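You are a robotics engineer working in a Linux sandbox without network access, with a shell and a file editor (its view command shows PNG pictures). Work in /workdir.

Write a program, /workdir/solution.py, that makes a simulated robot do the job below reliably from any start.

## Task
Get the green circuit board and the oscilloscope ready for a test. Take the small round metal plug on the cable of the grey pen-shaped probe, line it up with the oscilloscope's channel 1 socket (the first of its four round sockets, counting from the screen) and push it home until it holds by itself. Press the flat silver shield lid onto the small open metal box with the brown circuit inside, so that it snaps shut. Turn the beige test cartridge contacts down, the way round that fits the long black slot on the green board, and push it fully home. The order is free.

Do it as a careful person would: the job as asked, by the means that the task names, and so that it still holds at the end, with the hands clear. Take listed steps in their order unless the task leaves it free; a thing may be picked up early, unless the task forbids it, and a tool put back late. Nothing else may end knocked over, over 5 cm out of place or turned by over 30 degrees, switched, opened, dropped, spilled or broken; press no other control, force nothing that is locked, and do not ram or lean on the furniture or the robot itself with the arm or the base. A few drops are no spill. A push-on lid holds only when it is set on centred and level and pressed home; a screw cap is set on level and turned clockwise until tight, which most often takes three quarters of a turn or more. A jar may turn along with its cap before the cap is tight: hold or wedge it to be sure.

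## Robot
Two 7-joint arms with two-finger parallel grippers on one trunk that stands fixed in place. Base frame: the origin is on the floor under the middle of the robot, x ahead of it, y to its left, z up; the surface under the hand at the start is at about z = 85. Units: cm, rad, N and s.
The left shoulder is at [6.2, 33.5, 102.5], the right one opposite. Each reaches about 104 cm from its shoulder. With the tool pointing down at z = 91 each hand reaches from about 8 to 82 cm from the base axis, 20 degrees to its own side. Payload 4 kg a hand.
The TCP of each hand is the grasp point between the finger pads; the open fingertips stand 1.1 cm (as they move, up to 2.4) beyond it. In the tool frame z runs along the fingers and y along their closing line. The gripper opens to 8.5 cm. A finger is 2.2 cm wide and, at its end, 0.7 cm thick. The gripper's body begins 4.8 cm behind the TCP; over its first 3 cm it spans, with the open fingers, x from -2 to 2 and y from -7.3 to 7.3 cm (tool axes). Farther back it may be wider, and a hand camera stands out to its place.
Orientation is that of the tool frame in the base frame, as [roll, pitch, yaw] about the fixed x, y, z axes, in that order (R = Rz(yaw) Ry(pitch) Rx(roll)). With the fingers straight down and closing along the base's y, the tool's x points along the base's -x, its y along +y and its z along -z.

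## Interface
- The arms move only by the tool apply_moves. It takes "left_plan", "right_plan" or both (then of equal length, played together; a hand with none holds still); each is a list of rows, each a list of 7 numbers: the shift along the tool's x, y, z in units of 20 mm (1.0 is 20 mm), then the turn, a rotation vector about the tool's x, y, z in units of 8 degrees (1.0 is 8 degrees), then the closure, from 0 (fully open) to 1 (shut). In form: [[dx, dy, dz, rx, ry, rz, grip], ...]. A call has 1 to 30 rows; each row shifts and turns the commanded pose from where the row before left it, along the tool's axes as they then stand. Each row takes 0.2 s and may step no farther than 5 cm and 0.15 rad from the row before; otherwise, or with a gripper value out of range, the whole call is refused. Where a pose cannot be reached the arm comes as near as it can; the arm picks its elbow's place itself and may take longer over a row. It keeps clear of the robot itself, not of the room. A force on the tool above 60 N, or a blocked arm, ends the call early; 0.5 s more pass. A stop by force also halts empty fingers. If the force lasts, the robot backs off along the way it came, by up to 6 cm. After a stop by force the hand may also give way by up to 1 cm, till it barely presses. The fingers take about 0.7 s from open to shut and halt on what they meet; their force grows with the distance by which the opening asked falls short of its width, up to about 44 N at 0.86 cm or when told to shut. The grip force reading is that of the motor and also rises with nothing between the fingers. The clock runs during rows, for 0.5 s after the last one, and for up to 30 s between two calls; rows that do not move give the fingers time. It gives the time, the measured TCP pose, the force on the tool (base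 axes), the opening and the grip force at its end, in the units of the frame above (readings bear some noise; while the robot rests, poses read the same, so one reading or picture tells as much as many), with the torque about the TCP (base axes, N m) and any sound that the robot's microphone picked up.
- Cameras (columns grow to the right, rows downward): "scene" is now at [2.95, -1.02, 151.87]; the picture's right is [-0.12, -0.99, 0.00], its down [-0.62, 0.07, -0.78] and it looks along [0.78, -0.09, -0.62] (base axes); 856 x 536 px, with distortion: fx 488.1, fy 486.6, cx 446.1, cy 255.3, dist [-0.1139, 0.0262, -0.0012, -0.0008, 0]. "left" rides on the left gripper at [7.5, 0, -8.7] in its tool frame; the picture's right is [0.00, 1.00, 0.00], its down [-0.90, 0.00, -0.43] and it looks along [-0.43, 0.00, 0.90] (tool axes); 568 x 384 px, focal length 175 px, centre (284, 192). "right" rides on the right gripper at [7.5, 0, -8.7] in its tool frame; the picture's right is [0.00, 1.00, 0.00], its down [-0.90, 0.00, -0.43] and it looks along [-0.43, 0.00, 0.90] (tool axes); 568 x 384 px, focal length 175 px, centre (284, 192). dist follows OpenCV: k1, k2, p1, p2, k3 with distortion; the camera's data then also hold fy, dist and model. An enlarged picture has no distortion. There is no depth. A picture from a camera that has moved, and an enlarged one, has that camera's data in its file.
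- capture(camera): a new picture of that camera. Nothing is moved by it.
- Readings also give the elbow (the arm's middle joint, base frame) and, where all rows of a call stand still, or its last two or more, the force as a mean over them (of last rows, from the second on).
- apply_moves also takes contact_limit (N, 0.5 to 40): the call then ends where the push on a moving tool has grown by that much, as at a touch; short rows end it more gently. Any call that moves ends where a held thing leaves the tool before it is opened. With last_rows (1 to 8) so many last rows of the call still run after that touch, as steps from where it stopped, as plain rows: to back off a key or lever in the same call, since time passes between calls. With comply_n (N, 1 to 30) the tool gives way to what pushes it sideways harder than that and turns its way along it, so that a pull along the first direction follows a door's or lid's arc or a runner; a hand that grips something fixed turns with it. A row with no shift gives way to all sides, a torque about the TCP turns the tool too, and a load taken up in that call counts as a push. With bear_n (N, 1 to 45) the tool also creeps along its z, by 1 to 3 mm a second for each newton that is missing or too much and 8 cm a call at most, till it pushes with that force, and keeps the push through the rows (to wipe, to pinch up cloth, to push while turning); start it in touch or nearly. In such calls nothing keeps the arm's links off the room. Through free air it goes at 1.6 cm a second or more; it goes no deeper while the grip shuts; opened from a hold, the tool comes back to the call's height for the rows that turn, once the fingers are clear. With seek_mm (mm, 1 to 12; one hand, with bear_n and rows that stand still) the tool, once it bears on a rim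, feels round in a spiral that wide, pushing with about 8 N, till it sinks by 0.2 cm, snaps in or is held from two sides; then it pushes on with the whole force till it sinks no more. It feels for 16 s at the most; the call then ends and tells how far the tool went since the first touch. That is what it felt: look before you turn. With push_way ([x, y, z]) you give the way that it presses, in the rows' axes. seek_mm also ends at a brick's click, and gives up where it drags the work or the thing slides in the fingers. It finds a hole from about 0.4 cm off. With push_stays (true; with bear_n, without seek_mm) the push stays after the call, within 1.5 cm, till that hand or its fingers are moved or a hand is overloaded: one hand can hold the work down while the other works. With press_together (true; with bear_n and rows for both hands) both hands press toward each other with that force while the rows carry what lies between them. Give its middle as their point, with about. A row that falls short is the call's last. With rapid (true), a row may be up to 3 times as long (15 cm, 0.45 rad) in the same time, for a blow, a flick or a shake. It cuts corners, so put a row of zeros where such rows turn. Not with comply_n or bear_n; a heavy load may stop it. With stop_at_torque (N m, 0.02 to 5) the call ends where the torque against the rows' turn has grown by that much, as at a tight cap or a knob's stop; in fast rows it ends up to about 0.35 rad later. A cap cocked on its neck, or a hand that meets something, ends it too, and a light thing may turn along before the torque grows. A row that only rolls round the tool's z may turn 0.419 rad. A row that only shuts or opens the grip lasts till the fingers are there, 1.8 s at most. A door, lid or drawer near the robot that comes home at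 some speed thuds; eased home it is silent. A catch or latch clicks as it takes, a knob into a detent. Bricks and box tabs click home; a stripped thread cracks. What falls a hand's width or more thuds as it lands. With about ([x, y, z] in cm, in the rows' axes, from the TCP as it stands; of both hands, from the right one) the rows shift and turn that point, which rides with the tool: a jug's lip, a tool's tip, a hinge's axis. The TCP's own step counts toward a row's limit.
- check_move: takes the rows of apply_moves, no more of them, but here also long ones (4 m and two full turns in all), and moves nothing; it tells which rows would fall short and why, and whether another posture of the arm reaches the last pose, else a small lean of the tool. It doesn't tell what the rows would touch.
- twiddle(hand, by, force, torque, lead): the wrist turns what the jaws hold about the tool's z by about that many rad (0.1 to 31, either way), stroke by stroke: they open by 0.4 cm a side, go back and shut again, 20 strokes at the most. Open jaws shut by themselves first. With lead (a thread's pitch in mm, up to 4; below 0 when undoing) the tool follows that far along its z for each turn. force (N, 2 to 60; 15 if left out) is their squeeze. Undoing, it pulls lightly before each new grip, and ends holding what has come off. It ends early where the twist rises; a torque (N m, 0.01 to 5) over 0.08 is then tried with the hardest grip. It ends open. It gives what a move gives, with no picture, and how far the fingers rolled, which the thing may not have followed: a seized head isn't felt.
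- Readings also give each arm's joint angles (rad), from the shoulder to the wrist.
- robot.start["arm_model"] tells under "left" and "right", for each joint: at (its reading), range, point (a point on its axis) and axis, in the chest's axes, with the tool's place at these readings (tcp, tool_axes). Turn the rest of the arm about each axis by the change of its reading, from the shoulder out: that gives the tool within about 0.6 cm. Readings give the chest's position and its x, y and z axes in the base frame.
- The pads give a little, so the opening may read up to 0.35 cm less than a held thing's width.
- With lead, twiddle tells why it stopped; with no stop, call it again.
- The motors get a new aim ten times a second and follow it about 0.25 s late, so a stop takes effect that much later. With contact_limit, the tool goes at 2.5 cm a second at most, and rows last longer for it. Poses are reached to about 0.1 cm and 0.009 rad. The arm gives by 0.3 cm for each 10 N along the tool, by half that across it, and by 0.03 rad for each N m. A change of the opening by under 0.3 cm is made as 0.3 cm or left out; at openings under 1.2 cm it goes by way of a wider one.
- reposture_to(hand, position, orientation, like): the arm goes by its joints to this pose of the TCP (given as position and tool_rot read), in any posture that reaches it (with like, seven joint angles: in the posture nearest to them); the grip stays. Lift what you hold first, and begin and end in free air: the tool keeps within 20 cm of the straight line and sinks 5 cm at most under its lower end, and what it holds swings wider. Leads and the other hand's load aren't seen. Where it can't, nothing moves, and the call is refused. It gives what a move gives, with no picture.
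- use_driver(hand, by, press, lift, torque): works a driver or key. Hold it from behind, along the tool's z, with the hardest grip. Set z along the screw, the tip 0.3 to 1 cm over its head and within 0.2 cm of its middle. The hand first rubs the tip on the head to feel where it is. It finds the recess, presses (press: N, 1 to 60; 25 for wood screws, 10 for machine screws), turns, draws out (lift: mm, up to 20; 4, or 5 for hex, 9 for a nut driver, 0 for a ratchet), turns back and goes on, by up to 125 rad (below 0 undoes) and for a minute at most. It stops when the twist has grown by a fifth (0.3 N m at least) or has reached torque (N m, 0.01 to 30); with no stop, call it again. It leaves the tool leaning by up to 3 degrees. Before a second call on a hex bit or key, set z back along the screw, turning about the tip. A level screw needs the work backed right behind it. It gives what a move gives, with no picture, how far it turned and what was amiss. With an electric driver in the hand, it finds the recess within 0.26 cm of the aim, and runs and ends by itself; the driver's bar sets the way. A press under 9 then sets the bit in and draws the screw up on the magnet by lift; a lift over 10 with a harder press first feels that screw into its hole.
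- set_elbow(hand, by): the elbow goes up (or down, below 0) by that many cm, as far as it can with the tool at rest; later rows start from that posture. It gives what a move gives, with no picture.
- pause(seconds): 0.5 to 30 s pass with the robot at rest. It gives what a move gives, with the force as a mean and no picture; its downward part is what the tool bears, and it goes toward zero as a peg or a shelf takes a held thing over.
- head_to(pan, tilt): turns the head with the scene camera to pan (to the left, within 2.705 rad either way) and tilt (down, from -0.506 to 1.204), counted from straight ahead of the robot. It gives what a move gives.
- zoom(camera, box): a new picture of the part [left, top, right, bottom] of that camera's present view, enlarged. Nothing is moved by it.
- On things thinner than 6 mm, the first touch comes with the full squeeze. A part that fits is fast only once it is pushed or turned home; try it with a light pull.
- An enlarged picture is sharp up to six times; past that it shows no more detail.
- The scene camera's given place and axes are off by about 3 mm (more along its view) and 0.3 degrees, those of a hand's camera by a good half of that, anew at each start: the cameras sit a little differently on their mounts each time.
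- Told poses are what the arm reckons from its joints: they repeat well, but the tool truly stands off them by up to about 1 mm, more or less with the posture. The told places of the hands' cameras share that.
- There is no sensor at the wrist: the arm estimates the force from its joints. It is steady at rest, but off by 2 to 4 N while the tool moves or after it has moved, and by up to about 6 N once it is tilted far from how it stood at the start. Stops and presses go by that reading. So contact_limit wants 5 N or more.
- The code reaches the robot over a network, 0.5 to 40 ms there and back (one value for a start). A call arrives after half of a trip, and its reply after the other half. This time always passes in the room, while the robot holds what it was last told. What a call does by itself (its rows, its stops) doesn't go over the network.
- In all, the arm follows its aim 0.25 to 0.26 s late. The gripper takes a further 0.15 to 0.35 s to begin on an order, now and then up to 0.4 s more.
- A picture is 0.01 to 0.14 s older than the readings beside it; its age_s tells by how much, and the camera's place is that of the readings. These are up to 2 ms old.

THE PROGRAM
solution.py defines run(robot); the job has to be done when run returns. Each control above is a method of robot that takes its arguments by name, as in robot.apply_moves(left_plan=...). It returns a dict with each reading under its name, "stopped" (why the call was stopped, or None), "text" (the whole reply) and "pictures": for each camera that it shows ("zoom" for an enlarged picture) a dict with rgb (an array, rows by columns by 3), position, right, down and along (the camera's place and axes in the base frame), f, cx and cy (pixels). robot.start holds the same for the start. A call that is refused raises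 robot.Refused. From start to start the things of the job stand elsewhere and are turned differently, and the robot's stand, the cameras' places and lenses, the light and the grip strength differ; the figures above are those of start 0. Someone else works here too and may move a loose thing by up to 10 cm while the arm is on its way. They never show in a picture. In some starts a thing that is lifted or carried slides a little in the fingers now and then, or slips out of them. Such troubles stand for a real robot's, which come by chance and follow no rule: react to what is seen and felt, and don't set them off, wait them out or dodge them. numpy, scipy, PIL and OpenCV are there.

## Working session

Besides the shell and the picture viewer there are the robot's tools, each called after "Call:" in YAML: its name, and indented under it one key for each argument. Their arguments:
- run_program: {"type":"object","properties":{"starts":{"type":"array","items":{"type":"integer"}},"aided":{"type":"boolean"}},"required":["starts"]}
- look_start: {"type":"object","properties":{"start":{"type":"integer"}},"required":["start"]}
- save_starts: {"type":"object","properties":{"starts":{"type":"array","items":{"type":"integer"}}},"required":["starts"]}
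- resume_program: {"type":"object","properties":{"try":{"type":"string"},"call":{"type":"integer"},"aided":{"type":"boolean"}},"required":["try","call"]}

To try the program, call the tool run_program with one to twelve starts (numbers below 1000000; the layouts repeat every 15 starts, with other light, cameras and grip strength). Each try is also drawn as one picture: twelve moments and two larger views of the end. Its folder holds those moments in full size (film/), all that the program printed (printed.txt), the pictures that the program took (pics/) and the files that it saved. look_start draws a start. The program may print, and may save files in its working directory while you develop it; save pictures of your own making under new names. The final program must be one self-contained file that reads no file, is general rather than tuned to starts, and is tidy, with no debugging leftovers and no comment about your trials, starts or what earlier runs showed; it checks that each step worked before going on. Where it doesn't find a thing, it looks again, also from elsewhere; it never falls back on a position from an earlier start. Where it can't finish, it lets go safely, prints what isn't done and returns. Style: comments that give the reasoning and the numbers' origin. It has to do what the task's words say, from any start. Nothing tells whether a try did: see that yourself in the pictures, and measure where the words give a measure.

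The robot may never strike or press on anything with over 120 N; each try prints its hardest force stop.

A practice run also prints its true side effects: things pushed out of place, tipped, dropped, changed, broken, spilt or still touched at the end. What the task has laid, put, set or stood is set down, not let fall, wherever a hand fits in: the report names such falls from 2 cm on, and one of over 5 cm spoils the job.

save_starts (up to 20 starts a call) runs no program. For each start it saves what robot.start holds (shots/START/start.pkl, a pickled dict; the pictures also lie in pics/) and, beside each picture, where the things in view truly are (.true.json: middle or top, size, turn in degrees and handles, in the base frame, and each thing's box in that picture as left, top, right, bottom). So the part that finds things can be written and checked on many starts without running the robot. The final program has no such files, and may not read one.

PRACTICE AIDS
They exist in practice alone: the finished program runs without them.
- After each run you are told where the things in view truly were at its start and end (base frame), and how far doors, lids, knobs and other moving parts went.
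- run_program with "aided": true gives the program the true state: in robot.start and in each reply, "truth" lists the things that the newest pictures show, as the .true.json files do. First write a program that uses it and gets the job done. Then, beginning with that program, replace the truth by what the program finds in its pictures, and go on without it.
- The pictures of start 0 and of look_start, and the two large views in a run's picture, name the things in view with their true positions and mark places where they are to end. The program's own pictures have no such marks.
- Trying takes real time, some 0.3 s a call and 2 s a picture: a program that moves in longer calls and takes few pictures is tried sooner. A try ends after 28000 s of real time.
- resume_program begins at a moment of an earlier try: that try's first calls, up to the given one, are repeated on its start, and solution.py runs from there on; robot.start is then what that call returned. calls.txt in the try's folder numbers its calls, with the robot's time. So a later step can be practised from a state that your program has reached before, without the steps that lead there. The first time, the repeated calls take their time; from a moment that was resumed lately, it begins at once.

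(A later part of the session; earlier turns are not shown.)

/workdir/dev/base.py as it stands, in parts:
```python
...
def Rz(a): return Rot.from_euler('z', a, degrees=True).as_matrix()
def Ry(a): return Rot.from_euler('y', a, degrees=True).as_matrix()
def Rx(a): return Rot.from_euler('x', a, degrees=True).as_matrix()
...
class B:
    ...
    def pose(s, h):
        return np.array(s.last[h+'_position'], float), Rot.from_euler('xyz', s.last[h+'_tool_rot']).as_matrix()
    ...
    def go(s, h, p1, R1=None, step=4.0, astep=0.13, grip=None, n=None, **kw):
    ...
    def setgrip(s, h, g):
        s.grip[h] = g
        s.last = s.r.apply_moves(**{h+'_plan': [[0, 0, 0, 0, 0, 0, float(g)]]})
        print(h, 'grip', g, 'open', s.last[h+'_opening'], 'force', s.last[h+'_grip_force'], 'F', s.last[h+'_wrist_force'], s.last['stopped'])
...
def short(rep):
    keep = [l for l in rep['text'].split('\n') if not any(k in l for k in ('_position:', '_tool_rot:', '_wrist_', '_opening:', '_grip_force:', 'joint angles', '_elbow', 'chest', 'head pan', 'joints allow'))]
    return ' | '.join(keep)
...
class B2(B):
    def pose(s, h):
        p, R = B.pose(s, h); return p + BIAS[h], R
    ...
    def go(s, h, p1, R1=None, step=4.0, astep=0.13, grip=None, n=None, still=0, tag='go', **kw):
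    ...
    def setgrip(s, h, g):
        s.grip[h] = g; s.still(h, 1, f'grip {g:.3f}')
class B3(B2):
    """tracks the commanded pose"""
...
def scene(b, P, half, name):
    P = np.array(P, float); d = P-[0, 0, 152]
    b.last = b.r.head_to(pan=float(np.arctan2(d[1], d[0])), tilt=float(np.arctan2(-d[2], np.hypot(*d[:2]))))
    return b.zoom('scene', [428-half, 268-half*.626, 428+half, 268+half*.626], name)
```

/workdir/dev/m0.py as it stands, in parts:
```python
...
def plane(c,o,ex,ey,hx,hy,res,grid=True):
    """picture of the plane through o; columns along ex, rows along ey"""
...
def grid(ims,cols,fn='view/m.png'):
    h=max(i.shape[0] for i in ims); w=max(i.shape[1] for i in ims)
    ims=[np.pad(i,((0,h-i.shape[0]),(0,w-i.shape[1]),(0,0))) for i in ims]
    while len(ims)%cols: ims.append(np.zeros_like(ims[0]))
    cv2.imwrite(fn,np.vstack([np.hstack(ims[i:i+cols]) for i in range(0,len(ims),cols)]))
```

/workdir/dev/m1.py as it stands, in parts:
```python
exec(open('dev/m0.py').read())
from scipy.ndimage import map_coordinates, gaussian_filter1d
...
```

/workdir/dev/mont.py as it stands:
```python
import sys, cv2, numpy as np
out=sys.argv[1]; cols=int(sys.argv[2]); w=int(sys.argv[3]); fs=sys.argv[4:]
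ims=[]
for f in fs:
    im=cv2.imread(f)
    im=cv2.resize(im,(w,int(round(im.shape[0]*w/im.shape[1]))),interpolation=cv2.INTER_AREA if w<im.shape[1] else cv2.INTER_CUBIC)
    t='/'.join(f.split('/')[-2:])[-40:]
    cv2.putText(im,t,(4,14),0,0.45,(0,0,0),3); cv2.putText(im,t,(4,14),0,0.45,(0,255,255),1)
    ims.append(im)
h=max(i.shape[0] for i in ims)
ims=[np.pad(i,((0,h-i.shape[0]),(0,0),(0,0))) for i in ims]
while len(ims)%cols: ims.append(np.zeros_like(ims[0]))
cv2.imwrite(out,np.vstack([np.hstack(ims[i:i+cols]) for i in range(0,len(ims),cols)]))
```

```bash
cd /workdir; cut -c1-430 runs/013_start0/printed.txt | head -8; cd runs/013_start0; python3 ../../dev/mont.py ../../view/m.png 3 568 x_a.png x_ar.png x_b.png x_c.png x_d.png x_e.png
```

```text
go err [-0.02   0.048  0.02 ] [ 0.071  0.209 -0.089] r p[51.36   2.602 94.62 ] F[-1.6, 0.4, -1.3] T[-0.2, -0.16, -0.13] o1.4 g44.0 time: 46.0
go err [-0.04  -0.022  0.02 ] [ 0.071  0.209 -0.089] r p[51.38   2.672 94.22 ] F[-0.8, 0.7, -1.7] T[-0.26, -0.06, -0.16] o1.4 g44.1 time: 46.9
go err [-0.06   0.008 -0.14 ] [ 0.047  0.491 -0.039] r p[51.4    2.642 94.08 ] F[0.2, -0.2, 0.8] T[-0.17, -0.26, -0.12] o1.4 g43.4 time: 47.9
go err [-0.07   0.008 -1.93 ] [ 0.061  0.322 -0.012] r p[51.41   2.642 93.97 ] F[0.2, -0.2, -0.4] T[-0.11, -0.16, -0.1] o1.4 g43.5 time: 50.7 | stopped in row 6 (right hand): the force on the tool changed by as much as was asked; the commanded pose now lies on the row's line, as far along as the tool got
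seek r p[51.09   2.522 93.69 ] F[5.8, 3.8, 6.3] T[0.09, -0.59, -0.1] o1.4 g43.9 time: 68.9 | left_mean force: [-1.97, -0.79, -2.06] | right_mean force: [1.64, -0.65, 6.8] | the right tool went since the first touch: [-0.3, -0.09, -0.25]
x0.30 err [-0.05  0.02 -0.29] [-0.421  0.563 -0.476] r p[51.13   2.492 93.68 ] F[4.2, 2.3, 9.0] T[0.25, -0.5, -0.47] o1.4 g43.3 time: 71.5 | left_mean force: [-1.94, -0.92, -2.04] | right_mean force: [4.25, 2.52, 8.68]
x0.50 err [-0.05  0.02 -0.49] [-0.411  0.45  -0.496] r p[51.13   2.492 93.68 ] F[3.3, 0.6, 12.1] T[0.21, -0.46, -0.35] o1.4 g43.4 time: 73.0 | left_mean force: [-1.89, -0.92, -2.05] | right_mean force: [3.33, 0.68, 12.05]
x0.70 err [-0.04  0.02 -0.69] [-0.469  0.445 -0.61 ] r p[51.12   2.492 93.68 ] F[2.6, 0.2, 15.1] T[0.14, -0.42, -0.34] o1.4 g43.8 time: 74.5 | left_mean force: [-1.87, -0.92, -2.05] | right_mean force: [2.7, 0.18, 15.04]
```

View /workdir/view/m.png

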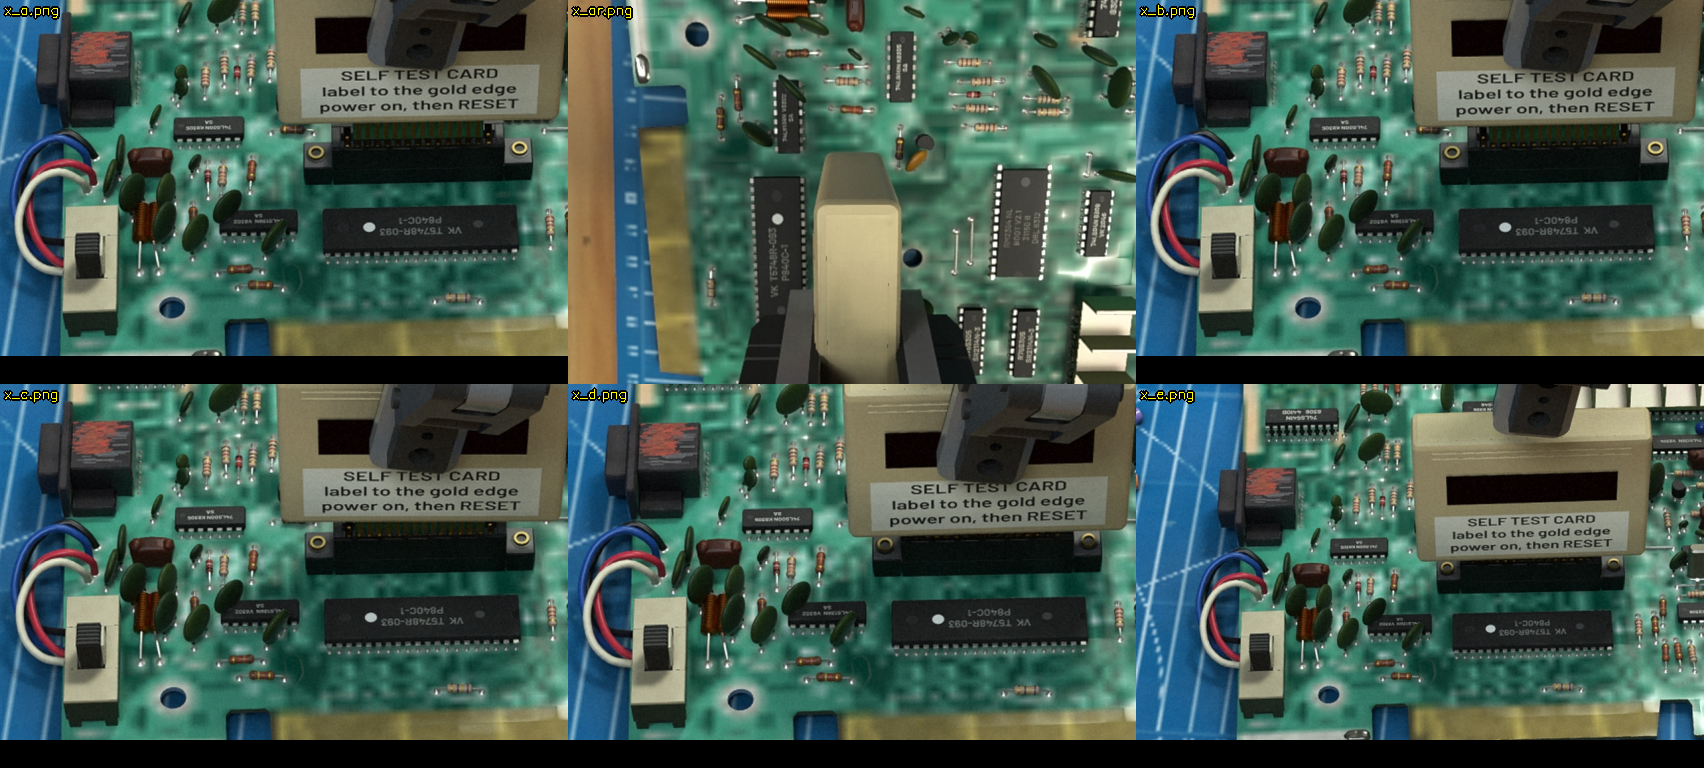

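```bash
cd /workdir
cat > dev/e12.py <<'EOF'
def GR(side,t):
    z=np.array([-1.,0,0]); x=np.array([0,side*1.,0]); return np.c_[x,np.cross(z,x),z]@Ry(t)
def run(robot):
    b = B3(robot); L, h = 'left', 'right'; b.grip[h] = 1
    b.say = lambda *a: None
    G = GR(1, 10); gr = np.array([2.25, 0, 0])
    S = Rz(5.7)@np.array([[0, 0, -1], [0, 1, 0], [1, 0, 0.]]); slot = np.array([51.34, 2.75, 87.14])
    at = lambda d: slot+S@(gr+[4.25+d, 0, 0])
    b.go(h, at(1.5)+[0, 0, 0], S@G, step=.4, still=1)
    b.cmd[h] = (b.cmd[h][0] + 0.6*(b.pose(h)[0]-b.cmd[h][0]), S@G)
    for dx, dy in [(0, 0), (.1, 0), (.2, 0), (.35, 0), (-.1, 0), (-.2, 0), (-.35, 0), (0, .15), (0, .3), (0, -.15), (0, -.3), (0, 0)]:
        o = np.array([dx, dy, 0])
        b.go(h, at(.8)+o, S@G, step=.4)
        p0 = b.pose(h)[0]; f0 = np.array(b.last['right_wrist_force'])
        b.go(h, at(-.45)+o, S@G, step=.2, still=2)
        print((dx, dy), 'above', p0-at(0), 'down', b.pose(h)[0]-at(0), 'dF', np.array(b.last['right_mean force'])-f0, short(b.last).count('snap'))
        b.go(h, at(.8)+o, S@G, step=.4)
    scene(b, slot+[0, 0, 1], 45, 'd')
EOF
cat dev/base.py dev/e12.py > solution.py
```

```text
(no output)
```

Call:
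resume_program:
  try: "012_start0"
  call: 32

```text
start 0: the program ran to its end; ended at 100 s after 39 calls; force stops 0; side effects: test card is still touched; picture: runs/014_start0/film.png
truly, at the start (base frame, cm): probe plug middle [71.3, -54.0, 85.7], turned -90.0 degrees; oscilloscope middle [96.7, 7.8, 94.3], turned -90.0 degrees; modulator box middle [64.5, 37.0, 86.4], turned -173.0 degrees; circuit board middle [57.8, 4.2, 86.3], turned -84.0 degrees; scrap tin middle [48.5, -14.0, 87.0], turned -90.0 degrees; reset button middle [48.4, -4.1, 86.7], slid to -0.0 (shut 0.0, open 0.2); board power switch middle [47.0, 10.9, 87.3], slid to 0.0 (shut 0.0, open 0.5)
truly, at the end (base frame, cm): probe plug middle [71.3, -54.0, 85.7], turned -90.0 degrees; oscilloscope middle [96.7, 7.8, 94.3], turned -90.0 degrees; modulator box middle [64.5, 37.0, 86.4], turned -173.0 degrees; circuit board middle [58.0, 4.3, 86.3], turned -85.0 degrees; test cartridge middle [51.3, 2.7, 91.1], turned -83.0 degrees; reset button middle [48.5, -4.0, 86.7], slid to -0.0 (shut 0.0, open 0.2); board power switch middle [47.2, 11.0, 87.3], slid to 0.0 (shut 0.0, open 0.5); pulled capacitor middle [54.6, 16.8, 85.5], turned 105.0 degrees; pulled capacitor middle [57.1, 17.3, 85.5], turned 129.0 degrees; scrap tin middle [48.5, -14.0, 87.0], turned -90.0 degrees; pulled capacitor middle [59.9, 17.6, 85.5], turned -145.0 degrees; pulled capacitor middle [56.0, 19.9, 85.5], turned -56.0 degrees; wire middle [61.1, 18.8, 85.6]; wire middle [61.7, 18.7, 85.4]; wire middle [61.2, 19.0, 85.4]; pulled capacitor middle [59.8, 19.8, 85.5], turned -178.0 degrees
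truly, parts that move: reset button slides from 0 (shut) to 2 (open) mm: -0 at the start, -0 to -0 on the way, -0 at the end; board power switch slides from 0 (shut) to 5 (open) mm: 0 at the start, 0 to 0 on the way, 0 at the end
(0, 0) above [ 0.02  -0.038  0.79 ] down [ 0.09  -0.068  0.19 ] dF [-0.36 -2.31 10.06] 0
(0.1, 0) above [ 0.16  -0.088  0.73 ] down [ 0.13  -0.038  0.17 ] dF [-2.9  -2.53 11.58] 0
(0.2, 0) above [ 0.23  -0.028  0.75 ] down [0.22  0.002 0.18 ] dF [-3.01 -2.78 12.09] 0
(0.35, 0) above [ 0.43  -0.088  0.72 ] down [ 0.46  -0.058  0.17 ] dF [-2.03 -2.95 10.6 ] 0
(-0.1, 0) above [-0.01  -0.098  0.68 ] down [-0.01  -0.088  0.18 ] dF [-2.68 -3.22 10.93] 0
(-0.2, 0) above [-0.14  -0.088  0.66 ] down [-0.1   -0.098  0.16 ] dF [-1.02 -1.85 11.27] 0
(-0.35, 0) above [-0.26  -0.068  0.64 ] down [-0.23  -0.088  0.17 ] dF [-3.38 -2.42 13.59] 0
(0, 0.15) above [0.07  0.062 0.57 ] down [0.12  0.102 0.18 ] dF [-2.04 -4.43 11.6 ] 0
(0, 0.3) above [0.03  0.252 0.61 ] down [0.11  0.242 0.17 ] dF [-2.7  -3.17 11.45] 0
(0, -0.15) above [ 0.07  -0.238  0.59 ] down [ 0.1   -0.238  0.2  ] dF [-1.73 -4.88 11.88] 0
(0, -0.3) above [ 0.06  -0.368  0.55 ] down [ 0.11  -0.438  0.18 ] dF [-1.24 -1.18 11.87] 0
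(0, 0) above [ 0.06  -0.068  0.52 ] down [ 0.13  -0.058  0.16 ] dF [-2.22 -2.13 14.4 ] 0
```

```bash
cd /workdir; python3 - <<'EOF'
import cv2,numpy as np
a=[cv2.imread(f)[120:330,400:856] for f in('runs/013_start0/x_b.png','runs/013_start0/x_c.png','runs/014_start0/x_d.png')]
a.append(cv2.imread('runs/012_start0/x_above_s.png')[190:400,300:756])
a=[cv2.resize((255*(i/255.)**.6).astype(np.uint8),None,fx=1.7,fy=1.7,interpolation=cv2.INTER_CUBIC) for i in a]
cv2.imwrite('view/m.png',np.vstack([np.hstack(a[:2]),np.hstack(a[2:])]))
EOF
python3 dev/mont.py view/m2.png 3 568 runs/004_start0/x_slot[0-4].png
```

```text
(no output)
```

View /workdir/view/m.png

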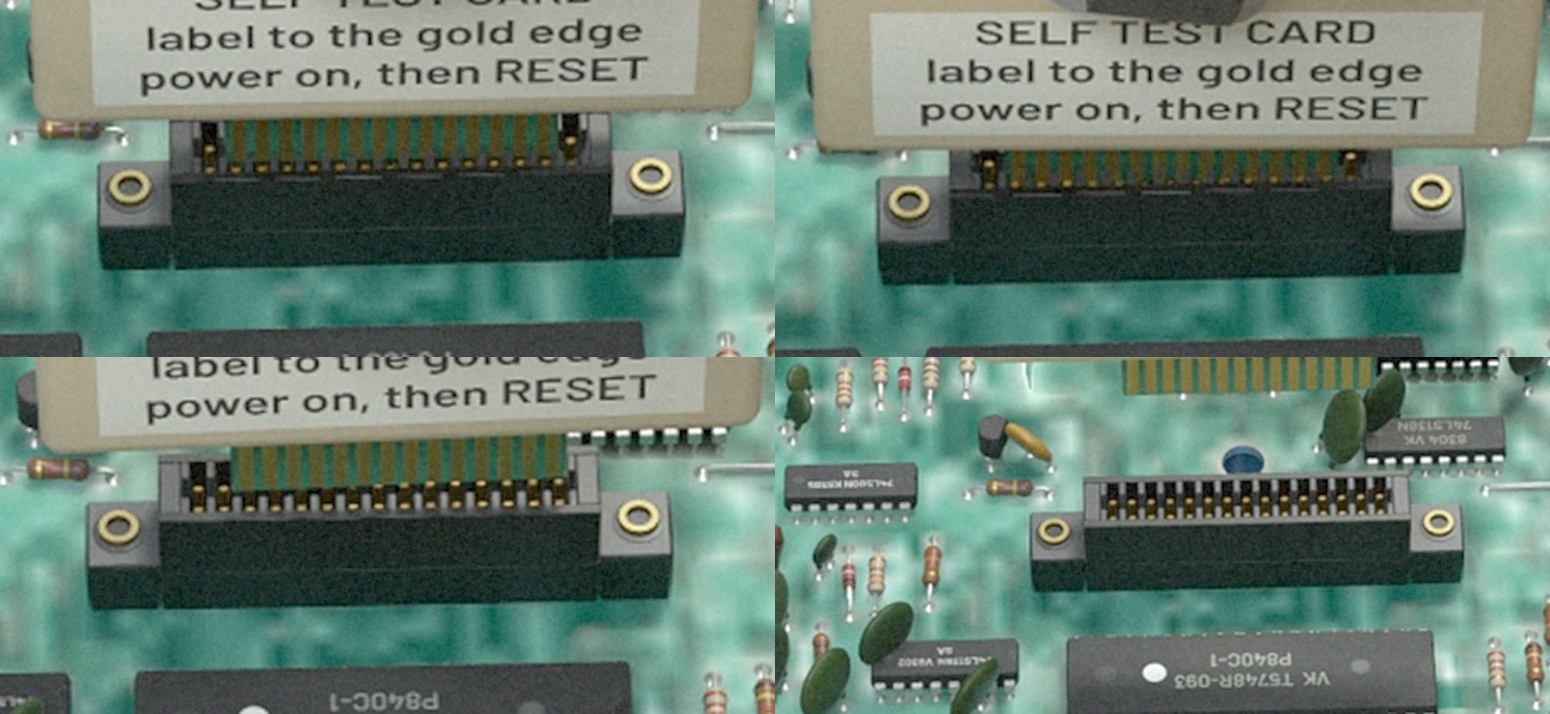

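View /workdir/view/m2.png

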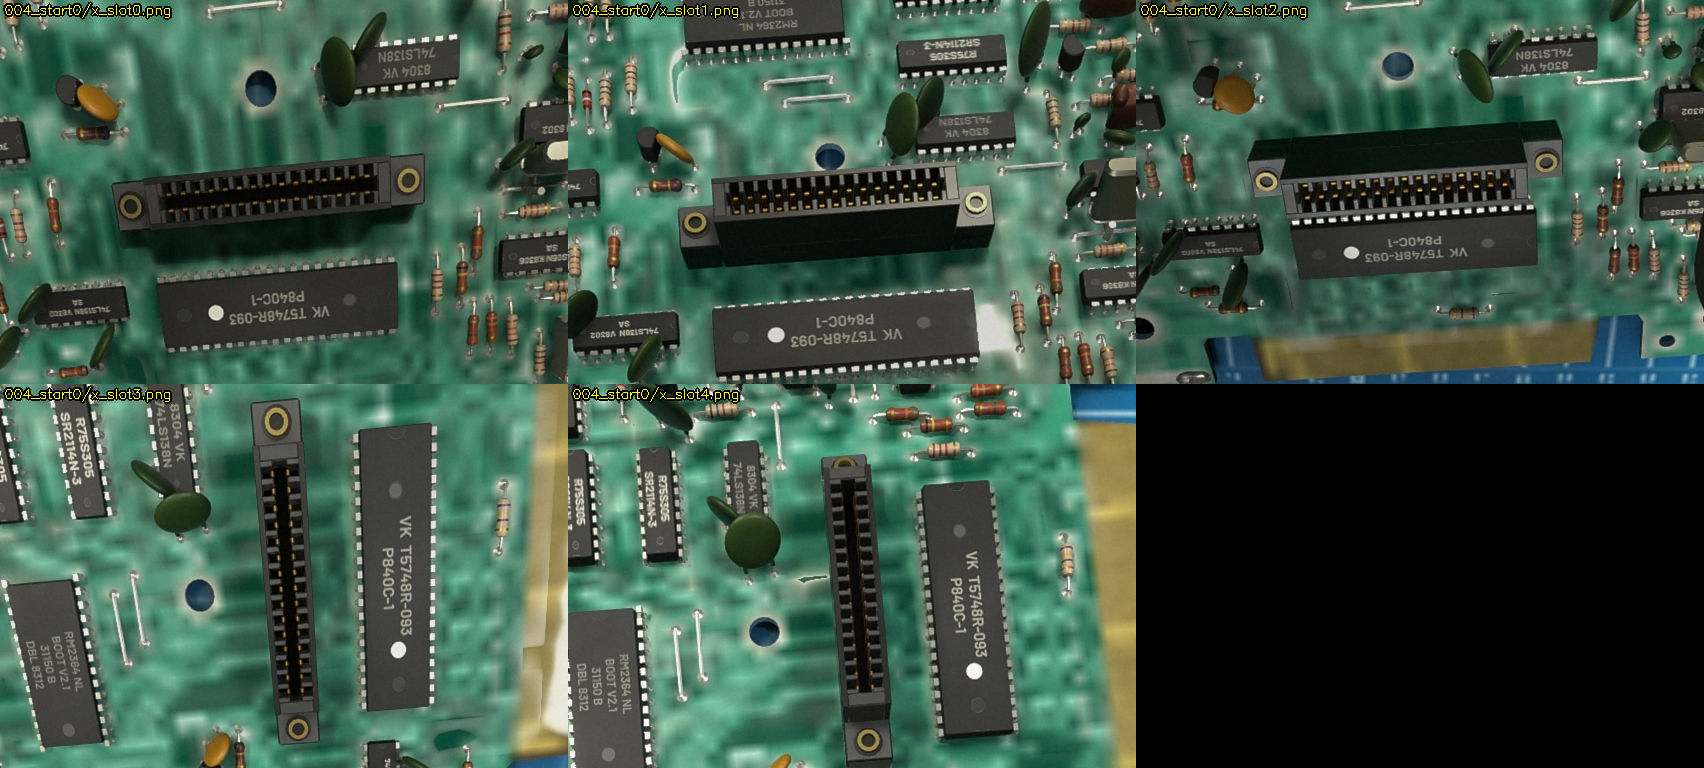

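```bash
cd /workdir
cat > dev/e13.py <<'EOF'
def GR(side,t):
    z=np.array([-1.,0,0]); x=np.array([0,side*1.,0]); return np.c_[x,np.cross(z,x),z]@Ry(t)
def run(robot):
    b = B3(robot); L, h = 'left', 'right'; b.grip[h] = 1
    G = GR(1, 10); gr = np.array([2.25, 0, 0])
    S = Rz(7.2)@Rx(3)@np.array([[0, 0, -1], [0, 1, 0], [1, 0, 0.]]); slot = np.array([51.34+.2, 2.7+.2, 87.14])
    at = lambda d: slot+S@(gr+[4.25, 0, 0])+[0, 0, d]
    b.go(h, at(1.0), S@G, step=.4, still=1)
    scene(b, slot+[0, 0, 1], 35, 'a')
    for x in np.arange(0, 2.4, .3):
        b.go(h, at(-x), S@G, step=.15, still=2, tag='x%.2f' % x)
        if 'snap' in b.last['text']: break
    scene(b, slot+[0, 0, 1], 35, 'b')
    b.setgrip(h, 1-3.5/8.53); b.go(h, at(6), S@G, step=1)
    scene(b, slot+[0, 0, 1], 35, 'e')
EOF
cat dev/base.py dev/e13.py > solution.py
```

```text
(no output)
```

Call:
resume_program:
  try: "012_start0"
  call: 32

```text
start 0: the program ran to its end; ended at 65 s after 17 calls; force stops 0; side effects: none; picture: runs/015_start0/film.png
truly, at the start (base frame, cm): probe plug middle [71.3, -54.0, 85.7], turned -90.0 degrees; oscilloscope middle [96.7, 7.8, 94.3], turned -90.0 degrees; modulator box middle [64.5, 37.0, 86.4], turned -173.0 degrees; circuit board middle [57.8, 4.2, 86.3], turned -84.0 degrees; scrap tin middle [48.5, -14.0, 87.0], turned -90.0 degrees; reset button middle [48.4, -4.1, 86.7], slid to -0.0 (shut 0.0, open 0.2); board power switch middle [47.0, 10.9, 87.3], slid to 0.0 (shut 0.0, open 0.5)
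truly, at the end (base frame, cm): probe plug middle [71.3, -54.0, 85.7], turned -90.0 degrees; oscilloscope middle [96.7, 7.8, 94.3], turned -90.0 degrees; modulator box middle [64.5, 37.0, 86.4], turned -173.0 degrees; circuit board middle [57.9, 4.2, 86.3], turned -84.0 degrees; test cartridge middle [55.4, 3.7, 87.7], turned -85.0 degrees; reset button middle [48.4, -4.1, 86.7], slid to -0.0 (shut 0.0, open 0.2); board power switch middle [47.1, 10.9, 87.3], slid to 0.0 (shut 0.0, open 0.5); pulled capacitor middle [54.6, 16.8, 85.5], turned 105.0 degrees; pulled capacitor middle [57.1, 17.3, 85.5], turned 129.0 degrees; scrap tin middle [48.5, -14.0, 87.0], turned -90.0 degrees; pulled capacitor middle [60.0, 17.6, 85.5], turned -147.0 degrees; pulled capacitor middle [56.0, 19.9, 85.5], turned -56.0 degrees; wire middle [61.1, 18.7, 85.6]; wire middle [61.7, 18.6, 85.4]; wire middle [61.3, 19.0, 85.4]; pulled capacitor middle [59.8, 19.8, 85.5], turned -178.0 degrees
truly, parts that move: reset button slides from 0 (shut) to 2 (open) mm: -0 at the start, -0 to -0 on the way, -0 at the end; board power switch slides from 0 (shut) to 5 (open) mm: 0 at the start, 0 to 0 on the way, 0 at the end
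go err [-0.027  0.03   0.051] [-0.01   0.032  0.091] r p[51.61   2.532 94.58 ] F[-0.7, 0.5, -1.6] T[-0.21, -0.01, -0.15] o1.4 g44.0 time: 46.0
x0.00 err [-0.077  0.    -0.249] [0.103 0.046 0.091] r p[51.66   2.562 93.88 ] F[-2.0, -0.2, 4.4] T[-0.34, -0.07, -0.06] o1.4 g43.4 time: 49.4 | left_mean force: [-2.23, -0.43, -1.61] | right_mean force: [-1.96, -0.26, 4.29]
x0.30 err [-0.087 -0.01  -0.539] [0.097 0.102 0.104] r p[51.67   2.572 93.87 ] F[-3.0, -0.9, 8.8] T[-0.47, 0.02, -0.06] o1.4 g44.3 time: 50.7 | left_mean force: [-2.25, -0.44, -1.61] | right_mean force: [-2.94, -0.98, 8.6]
x0.60 err [-0.087 -0.03  -0.839] [0.21  0.116 0.104] r p[51.67   2.592 93.87 ] F[-3.9, -1.6, 13.2] T[-0.56, 0.05, -0.06] o1.4 g43.5 time: 52.0 | left_mean force: [-2.24, -0.43, -1.63] | right_mean force: [-3.92, -1.69, 12.99]
x0.90 err [-0.117 -0.06  -1.129] [0.267 0.123 0.219] r p[51.7    2.622 93.86 ] F[-4.8, -2.2, 17.5] T[-0.65, 0.11, -0.09] o1.4 g44.2 time: 53.6 | left_mean force: [-2.22, -0.43, -1.65] | right_mean force: [-4.78, -2.25, 17.28]
x1.20 err [-0.087 -0.17  -1.349] [0.083 0.213 0.13 ] r p[51.67   2.732 93.78 ] F[-5.3, -0.8, 19.6] T[-0.62, 0.12, -0.08] o1.4 g44.0 time: 54.9 | left_mean force: [-2.22, -0.47, -1.68] | right_mean force: [-5.37, -1.23, 19.63]
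x1.50 err [-0.097 -0.22  -1.599] [-0.216  0.287  0.099] r p[51.68   2.782 93.73 ] F[-6.6, -1.6, 24.2] T[-0.5, 0.2, -0.08] o1.4 g43.7 time: 56.2 | left_mean force: [-2.21, -0.45, -1.67] | right_mean force: [-6.52, -1.51, 24.0]
x1.80 err [-0.097 -0.22  -1.899] [-0.351  0.439  0.024] r p[51.68   2.782 93.73 ] F[-6.5, -2.1, 26.4] T[-0.48, 0.15, -0.05] o1.4 g43.7 time: 57.5 | left_mean force: [-2.22, -0.41, -1.69] | right_mean force: [-6.5, -2.13, 26.41]
x2.10 err [-0.107 -0.23  -2.179] [-0.578  0.41   0.025] r p[51.69   2.792 93.71 ] F[-7.1, -3.0, 30.6] T[-0.43, 0.25, -0.05] o1.4 g43.7 time: 58.8 | left_mean force: [-2.23, -0.43, -1.69] | right_mean force: [-7.3, -3.03, 30.6]
grip 0.590 r p[51.72   2.822 93.72 ] F[-1.7, 0.1, -1.0] T[-0.16, -0.2, -0.09] o3.48 g0.0 time: 61.6 | left_mean force: [-1.36, -0.29, -0.15] | right_mean force: [-1.54, 0.11, -0.71]
go err [-0.027 -0.04  -0.009] [-0.145  0.184 -0.042] r p[51.61   2.602 99.64 ] F[-0.8, 0.2, -1.3] T[0.03, 0.01, -0.31] o3.48 g0.1 time: 64.0
```

```bash
cd /workdir; cut -c1-150 runs/015_start0/printed.txt | head -4; cd runs/015_start0; python3 ../../dev/mont.py ../../view/m.png 3 568 x_a.png x_b.png x_e.png
```

```text
go err [-0.027  0.03   0.051] [-0.01   0.032  0.091] r p[51.61   2.532 94.58 ] F[-0.7, 0.5, -1.6] T[-0.21, -0.01, -0.15] o1.4 g44.0 time: 46.0
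x0.00 err [-0.077  0.    -0.249] [0.103 0.046 0.091] r p[51.66   2.562 93.88 ] F[-2.0, -0.2, 4.4] T[-0.34, -0.07, -0.06] o1.4 g43.4 time: 49.4 | left_
x0.30 err [-0.087 -0.01  -0.539] [0.097 0.102 0.104] r p[51.67   2.572 93.87 ] F[-3.0, -0.9, 8.8] T[-0.47, 0.02, -0.06] o1.4 g44.3 time: 50.7 | left_m
x0.60 err [-0.087 -0.03  -0.839] [0.21  0.116 0.104] r p[51.67   2.592 93.87 ] F[-3.9, -1.6, 13.2] T[-0.56, 0.05, -0.06] o1.4 g43.5 time: 52.0 | left_
```

View /workdir/view/m.png

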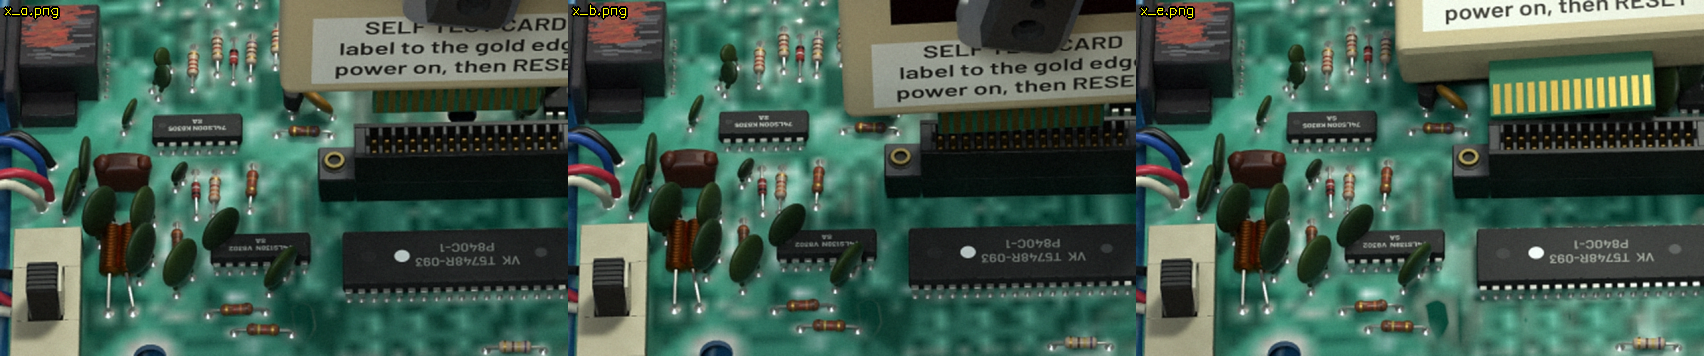

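```bash
cd /workdir
cat > dev/e13.py <<'EOF'
def GR(side,t):
    z=np.array([-1.,0,0]); x=np.array([0,side*1.,0]); return np.c_[x,np.cross(z,x),z]@Ry(t)
OFFS = [(.3,0),(.2,0),(.12,0),(.06,0),(0,0),(-.06,0),(-.12,0)]
def run(robot):
    b = B3(robot); L, h = 'left', 'right'; b.grip[h] = 1; b.say = lambda *a: None
    G = GR(1, 10); gr = np.array([2.25, 0, 0])
    S = Rz(5.3)@np.array([[0, 0, -1], [0, 1, 0], [1, 0, 0.]]); slot = np.array([51.38, 2.75, 87.14])
    at = lambda d: slot+S@(gr+[4.25, 0, 0])+[0, 0, d]
    for i, (dx, dy) in enumerate(OFFS):
        o = np.array([dx, dy, 0])
        b.go(h, at(1.2)+o, S@G, step=.4)
        b.cmd[h] = (b.cmd[h][0] + 0.7*(b.pose(h)[0]-b.cmd[h][0]), S@G)
        b.go(h, at(.6)+o, S@G, step=.3, still=1)
        scene(b, slot+[0, -2, 1], 35, 'a%d' % i)
        for x in (.3, 1.0, 1.7):
            b.go(h, at(-x)+o, S@G, step=.2, still=2)
            print((dx, dy), b.pose(h)[0]-at(0), b.last['right_mean force'], b.last['right_wrist_torque'], 'snap' in b.last['text'])
            if 'snap' in b.last['text']: break
        if 'snap' in b.last['text']: break
        b.go(h, at(1.2)+o, S@G, step=.4)
    scene(b, slot+[0, -2, 1], 35, 'b')
EOF
cat dev/base.py dev/e13.py > solution.py
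```

```text
(no output)
```

Call:
resume_program:
  try: "012_start0"
  call: 32

```text
start 0: the program ran to its end; ended at 65 s after 17 calls; force stops 0; side effects: test card is still touched; picture: runs/016_start0/film.png
truly, at the start (base frame, cm): probe plug middle [71.3, -54.0, 85.7], turned -90.0 degrees; oscilloscope middle [96.7, 7.8, 94.3], turned -90.0 degrees; modulator box middle [64.5, 37.0, 86.4], turned -173.0 degrees; circuit board middle [57.8, 4.2, 86.3], turned -84.0 degrees; scrap tin middle [48.5, -14.0, 87.0], turned -90.0 degrees; reset button middle [48.4, -4.1, 86.7], slid to -0.0 (shut 0.0, open 0.2); board power switch middle [47.0, 10.9, 87.3], slid to 0.0 (shut 0.0, open 0.5)
truly, at the end (base frame, cm): probe plug middle [71.3, -54.0, 85.7], turned -90.0 degrees; oscilloscope middle [96.7, 7.8, 94.3], turned -90.0 degrees; modulator box middle [64.5, 37.0, 86.4], turned -173.0 degrees; circuit board middle [57.9, 4.3, 86.3], turned -84.0 degrees; test cartridge middle [51.5, 2.8, 89.9], turned -84.0 degrees; reset button middle [48.5, -4.1, 86.7], slid to -0.0 (shut 0.0, open 0.2); board power switch middle [47.1, 10.9, 87.3], slid to 0.0 (shut 0.0, open 0.5); pulled capacitor middle [54.6, 16.8, 85.5], turned 105.0 degrees; pulled capacitor middle [57.1, 17.3, 85.5], turned 129.0 degrees; scrap tin middle [48.5, -14.0, 87.0], turned -90.0 degrees; pulled capacitor middle [60.0, 17.6, 85.5], turned -147.0 degrees; pulled capacitor middle [56.0, 19.9, 85.5], turned -56.0 degrees; wire middle [61.1, 18.7, 85.6]; wire middle [61.7, 18.6, 85.4]; wire middle [61.2, 19.0, 85.4]; pulled capacitor middle [59.8, 19.8, 85.5], turned -178.0 degrees
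truly, parts that move: reset button slides from 0 (shut) to 2 (open) mm: -0 at the start, -0 to -0 on the way, -0 at the end; board power switch slides from 0 (shut) to 5 (open) mm: 0 at the start, 0 to 0 on the way, 0 at the end
(0.3, 0) [ 0.37  -0.018  0.18 ] [-2.14, -1.23, 6.28] [-0.09, -0.11, 0.05] False
(0.3, 0) [ 0.37  -0.018  0.17 ] [-3.73, -3.09, 15.93] [-0.15, 0.04, 0.06] False
(0.3, 0) [0.4   0.012 0.16 ] [-5.88, -4.87, 25.92] [-0.3, 0.19, 0.04] False
(0.2, 0) [ 0.17  -0.028  0.02 ] [-4.26, -2.45, 5.72] [-0.01, -0.29, -0.06] False
(0.2, 0) [ 0.2   -0.018 -0.15 ] [-5.66, -3.67, 12.07] [-0.08, 0.01, -0.01] False
(0.2, 0) [ 0.19  -0.008 -0.69 ] [-3.9, -2.8, 13.88] [-0.31, 0.09, -0.11] True
```

```bash
cd /workdir; cd runs/016_start0; python3 ../../dev/mont.py ../../view/m.png 3 568 x_a?.png x_b.png
```

```text
(no output)
```

View /workdir/view/m.png

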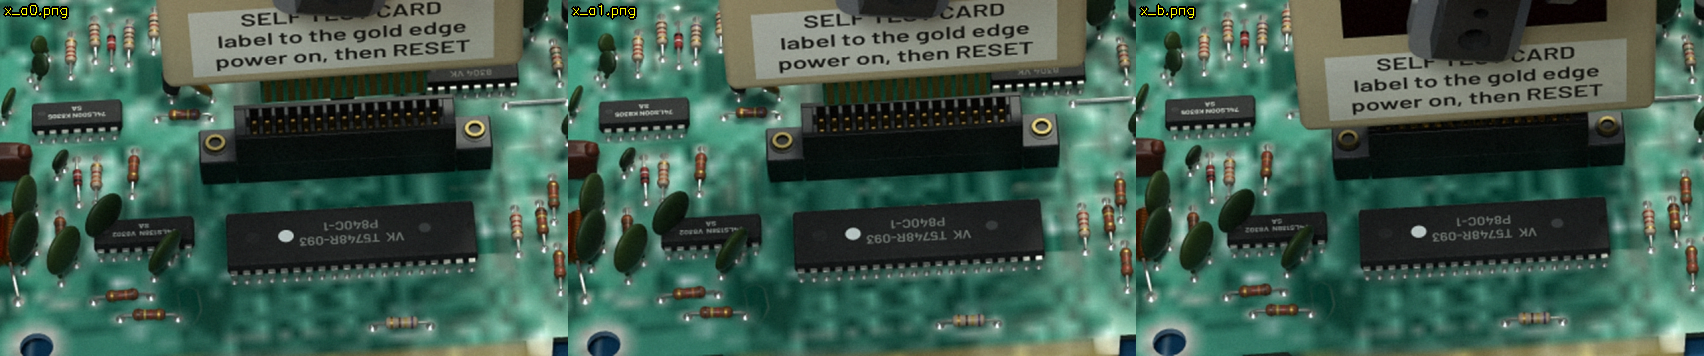

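```bash
cd /workdir; cat > dev/t.py <<'EOF'
exec(open('dev/m0.py').read())
ims=[]
for run,n in [('012','above_s'),('013','a'),('013','c'),('014','d'),('015','b'),('016','a0'),('016','b')]:
    c=pickle.load(open(f'runs/{run}_start0/x_{n}.pkl','rb')); s=c['state']
    p=np.array(s['right_position']); R=Rot.from_euler('xyz',s['right_tool_rot']).as_matrix()
    im=plane(c,p+R@[0,-.7,3.0] if (R@[0,-1,0])[0]<0 else p+R@[0,.7,3.0],-Rz(5)[:,1],[0,0,-1],4,4,.022,grid=True)
    cv2.putText(im,run+n,(5,20),0,.7,(0,255,255),2); ims.append(im)
grid(ims,4)
EOF
python3 dev/t.py
```

```text
(no output)
```

View /workdir/view/m.png

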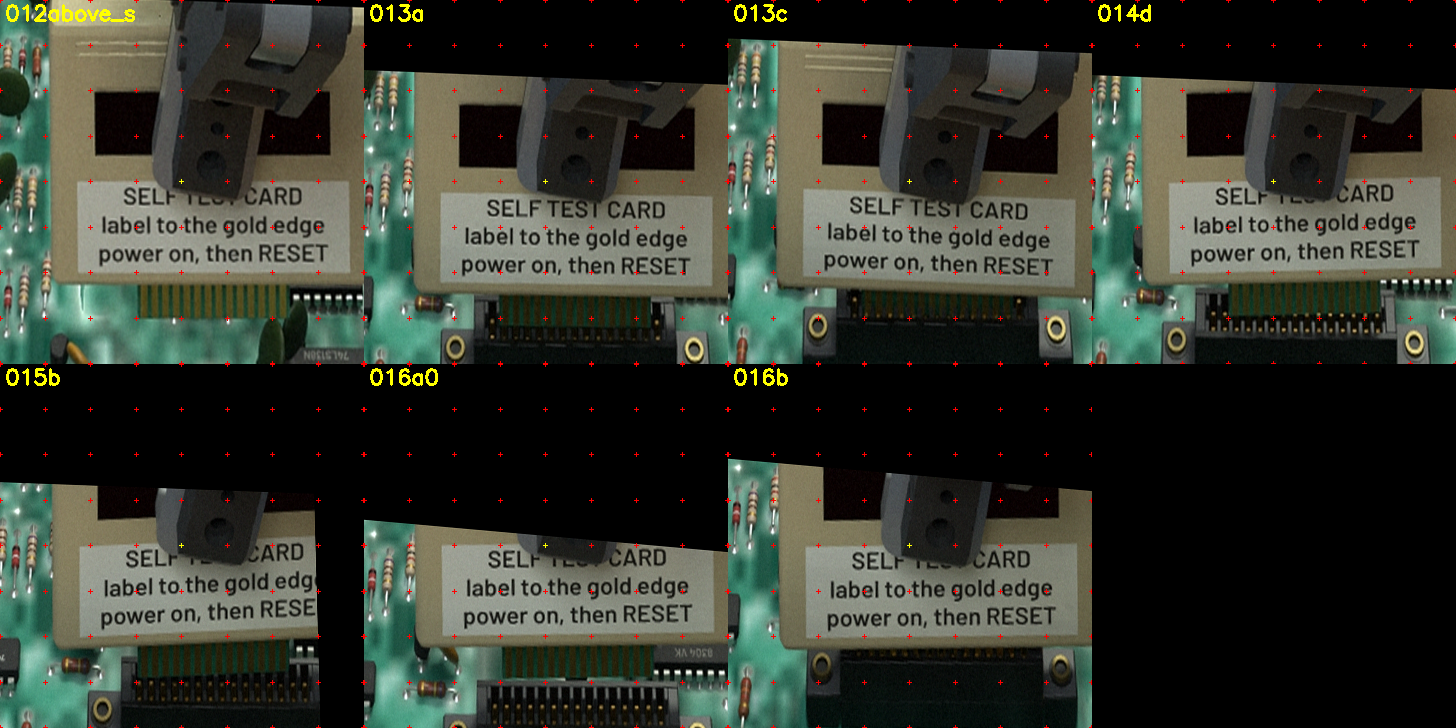

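```bash
cd /workdir
python3 - <<'EOF'
import pickle,numpy as np,json,glob
a=pickle.load(open('runs/012_start0/x_held.pkl','rb')); b=pickle.load(open('runs/012_start0/x_heldz.pkl','rb'))
for k in a:
    if k not in('rgb','state','truth'): print(k,a[k],b.get(k))
b=pickle.load(open('runs/016_start0/x_b.pkl','rb')); print({k:v for k,v in b.items() if k not in('rgb','truth')})
for s in range(15):
    T={t['name']:t for t in json.load(open(f'shots/{s}/pics/000_scene.true.json'))}
    st=pickle.load(open(f'shots/{s}/start.pkl','rb'))
    print(s,*[(T[n]['centre'],T[n]['yaw']) if n in T else None for n in('modulator box','circuit board','probe plug','oscilloscope')],st['left_position'],st['right_position'],np.round(st['pictures']['scene']['f']))
EOF
```

```text
position [ 87.81  47.94 103.64] [ 87.81  47.94 103.64]
right [-0.0034 -1.      0.0017] [-0.0033 -1.      0.0017]
down [-0.9914  0.0032 -0.131 ] [-0.9914  0.0032 -0.131 ]
along [ 0.131  -0.0021 -0.9914] [ 0.131  -0.0021 -0.9914]
f 174.9 476.5
cx 284.0 284.0
cy 192.0 87.1
age_s 0.039 0.045
{'position': array([1.9400e+00, 9.0000e-02, 1.5003e+02]), 'right': array([ 1.290e-02, -9.999e-01, -1.000e-04]), 'down': array([-0.7795, -0.01  , -0.6263]), 'along': array([ 0.6263,  0.0082, -0.7795]), 'f': 5920.5, 'cx': 648.0, 'cy': 113.7, 'age_s': 0.039, 'state': {'stopped': None, 'time': 65.0, 'left_position': [44.99, 30.03, 105.05], 'left_tool_rot': [2.814, -1.082, -1.361], 'left_wrist_force': [-2.7, 0.0, -0.9], 'left_wrist_torque': [-0.19, -0.2, 0.05], 'left_opening': 8.53, 'left_grip_force': 0.0, 'left_joint angles': [-0.848, 0.684, -0.55, 1.562, -0.604, 1.587, 2.047], 'left_elbow': [22.99, 53.2, 135.31], 'right_position': [51.53, 2.74, 92.92], 'right_tool_rot': [-3.141, -0.176, 1.665], 'right_wrist_force': [-3.6, -2.4, 13.8], 'right_wrist_torque':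 [-0.28, 0.1, -0.09], 'right_opening': 1.4, 'right_grip_force': 44.2, 'right_joint angles': [0.637, 0.668, 0.103, 1.299, -0.25, 1.11, 1.211], 'right_elbow': [27.41, -17.9, 135.4], 'chest position': [-0.02, 0.0, 102.47], 'chest axes': [[1.0, 0.0, 0.0003], [0.0, 1.0, 0.0001], [-0.0003, -0.0001, 1.0]], 'head pan, tilt': [0.012, 0.894]}}Traceback (most recent call last):
  File "<stdin>", line 7, in <module>
TypeError: string indices must be integers, not 'str'
```

```bash
cd /workdir; python3 - <<'EOF'
import pickle,numpy as np,json,glob
for s in range(15):
    d=json.load(open(f'shots/{s}/pics/000_scene.true.json')); d=d if isinstance(d,list) else d['things']
    T={t['name']:t for t in d}
    st=pickle.load(open(f'shots/{s}/start.pkl','rb'))
    print(s,*[(*T[n]['centre'],T[n]['yaw']) if n in T else None for n in('modulator box','circuit board','probe plug','oscilloscope')],st['left_position'],st['right_position'],np.round(st['pictures']['scene']['f']),st['chest position'])
EOF
```

```text
0 (64.5, 37.0, 86.4, -173.0) (57.8, 4.2, 86.3, -84.0) (71.3, -54.0, 85.7, -90.0) (96.7, 7.8, 94.3, -90.0) [32.89, 18.31, 125.1] [35.85, -11.34, 122.72] 488.0 [0.01, 0.01, 102.47]
1 (52.3, 31.7, 86.4, 60.0) (66.7, 5.6, 86.3, -90.0) (71.3, -54.0, 85.7, -90.0) (96.7, 7.8, 94.3, -90.0) [33.26, 17.58, 122.69] [35.79, -11.58, 122.72] 468.0 [0.02, 0.02, 102.46]
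2 (63.5, 29.4, 86.4, -178.0) (66.7, 0.6, 86.3, -90.0) (71.3, -59.0, 85.7, -90.0) (96.7, 2.8, 94.3, -90.0) [32.92, 18.23, 122.75] [34.94, -13.92, 125.21] 452.0 [-0.0, -0.02, 102.48]
3 (48.9, 9.5, 86.4, 100.0) (66.7, 5.6, 86.3, -90.0) (71.3, -54.0, 85.7, -90.0) (96.7, 7.8, 94.3, -90.0) [34.02, 16.03, 125.81] [35.66, -11.98, 122.69] 394.0 [0.02, 0.01, 102.47]
4 (47.4, 6.1, 86.4, 178.0) (75.7, 7.9, 86.3, 6.0) (71.3, -54.0, 85.7, -90.0) (96.6, 7.8, 94.3, -90.0) [32.24, 19.28, 124.84] [35.07, -13.56, 122.7] 397.0 [-0.01, -0.01, 102.47]
5 (64.0, 28.6, 86.4, 46.0) (66.7, 0.6, 86.3, -90.0) (71.3, -59.0, 85.7, -90.0) (96.7, 2.8, 94.3, -90.0) [31.91, 19.88, 125.75] [36.59, -8.82, 122.71] 484.0 [-0.01, -0.01, 102.48]
6 (63.5, 26.3, 86.4, 177.0) (66.7, 5.6, 86.3, -90.0) (71.3, -54.0, 85.7, -90.0) (96.7, 7.8, 94.3, -90.0) [32.61, 18.79, 122.71] [37.16, -5.47, 122.67] 418.0 [0.0, 0.01, 102.48]
7 (51.4, 37.1, 86.4, -51.0) (66.7, 5.6, 86.3, -90.0) (71.3, -54.0, 85.7, -90.0) (96.7, 7.8, 94.3, -90.0) [31.68, 20.28, 122.71] [36.25, -9.86, 122.72] 396.0 [0.01, 0.01, 102.49]
8 (47.7, 23.2, 86.4, 67.0) (66.7, -4.4, 86.3, -90.0) (71.3, -64.0, 85.7, -90.0) (96.6, -2.2, 94.3, -90.0) [34.79, 14.33, 122.72] [34.88, -14.07, 122.68] 394.0 [-0.02, -0.01, 102.49]
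9 (65.1, 37.3, 86.4, -142.0) (66.7, 5.6, 86.3, -90.0) (71.3, -54.0, 85.7, -90.0) (96.7, 7.8, 94.3, -90.0) [34.26, 15.57, 122.72] [36.22, -10.11, 122.7] 452.0 [0.01, -0.02, 102.49]
10 (63.7, 36.0, 86.4, 104.0) (66.7, 10.6, 86.3, -90.0) (71.3, -49.0, 85.7, -90.0) (96.7, 12.8, 94.3, -90.0) [30.48, 22.02, 122.7] [37.42, -3.96, 122.67] 437.0 [0.01, 0.01, 102.47]
11 (52.2, 29.8, 86.4, 14.0) (69.8, 8.7, 86.3, -89.0) (71.3, -49.0, 85.7, -90.0) (96.7, 12.8, 94.3, -90.0) [30.82, 21.56, 122.7] [37.0, -6.79, 125.43] 415.0 [0.0, 0.0, 102.48]
12 (56.5, 33.9, 86.4, -31.0) (66.7, 5.6, 86.3, -90.0) (71.3, -54.0, 85.7, -90.0) (96.7, 7.8, 94.3, -90.0) [31.14, 21.16, 125.75] [36.12, -10.45, 122.7] 424.0 [0.0, 0.01, 102.45]
13 (59.2, 32.5, 86.4, -175.0) (71.4, 6.0, 86.3, 2.0) (71.3, -54.0, 85.7, -90.0) (96.7, 7.8, 94.3, -90.0) [32.0, 19.72, 122.68] [36.6, -8.68, 125.0] 425.0 [0.0, -0.01, 102.48]
14 (60.0, 27.6, 86.4, -25.0) (69.1, 4.2, 86.3, -86.0) (71.3, -54.0, 85.7, -90.0) (96.7, 7.8, 94.3, -90.0) [33.08, 17.9, 122.71] [37.16, -5.85, 122.7] 470.0 [-0.02, -0.0, 102.48]
```

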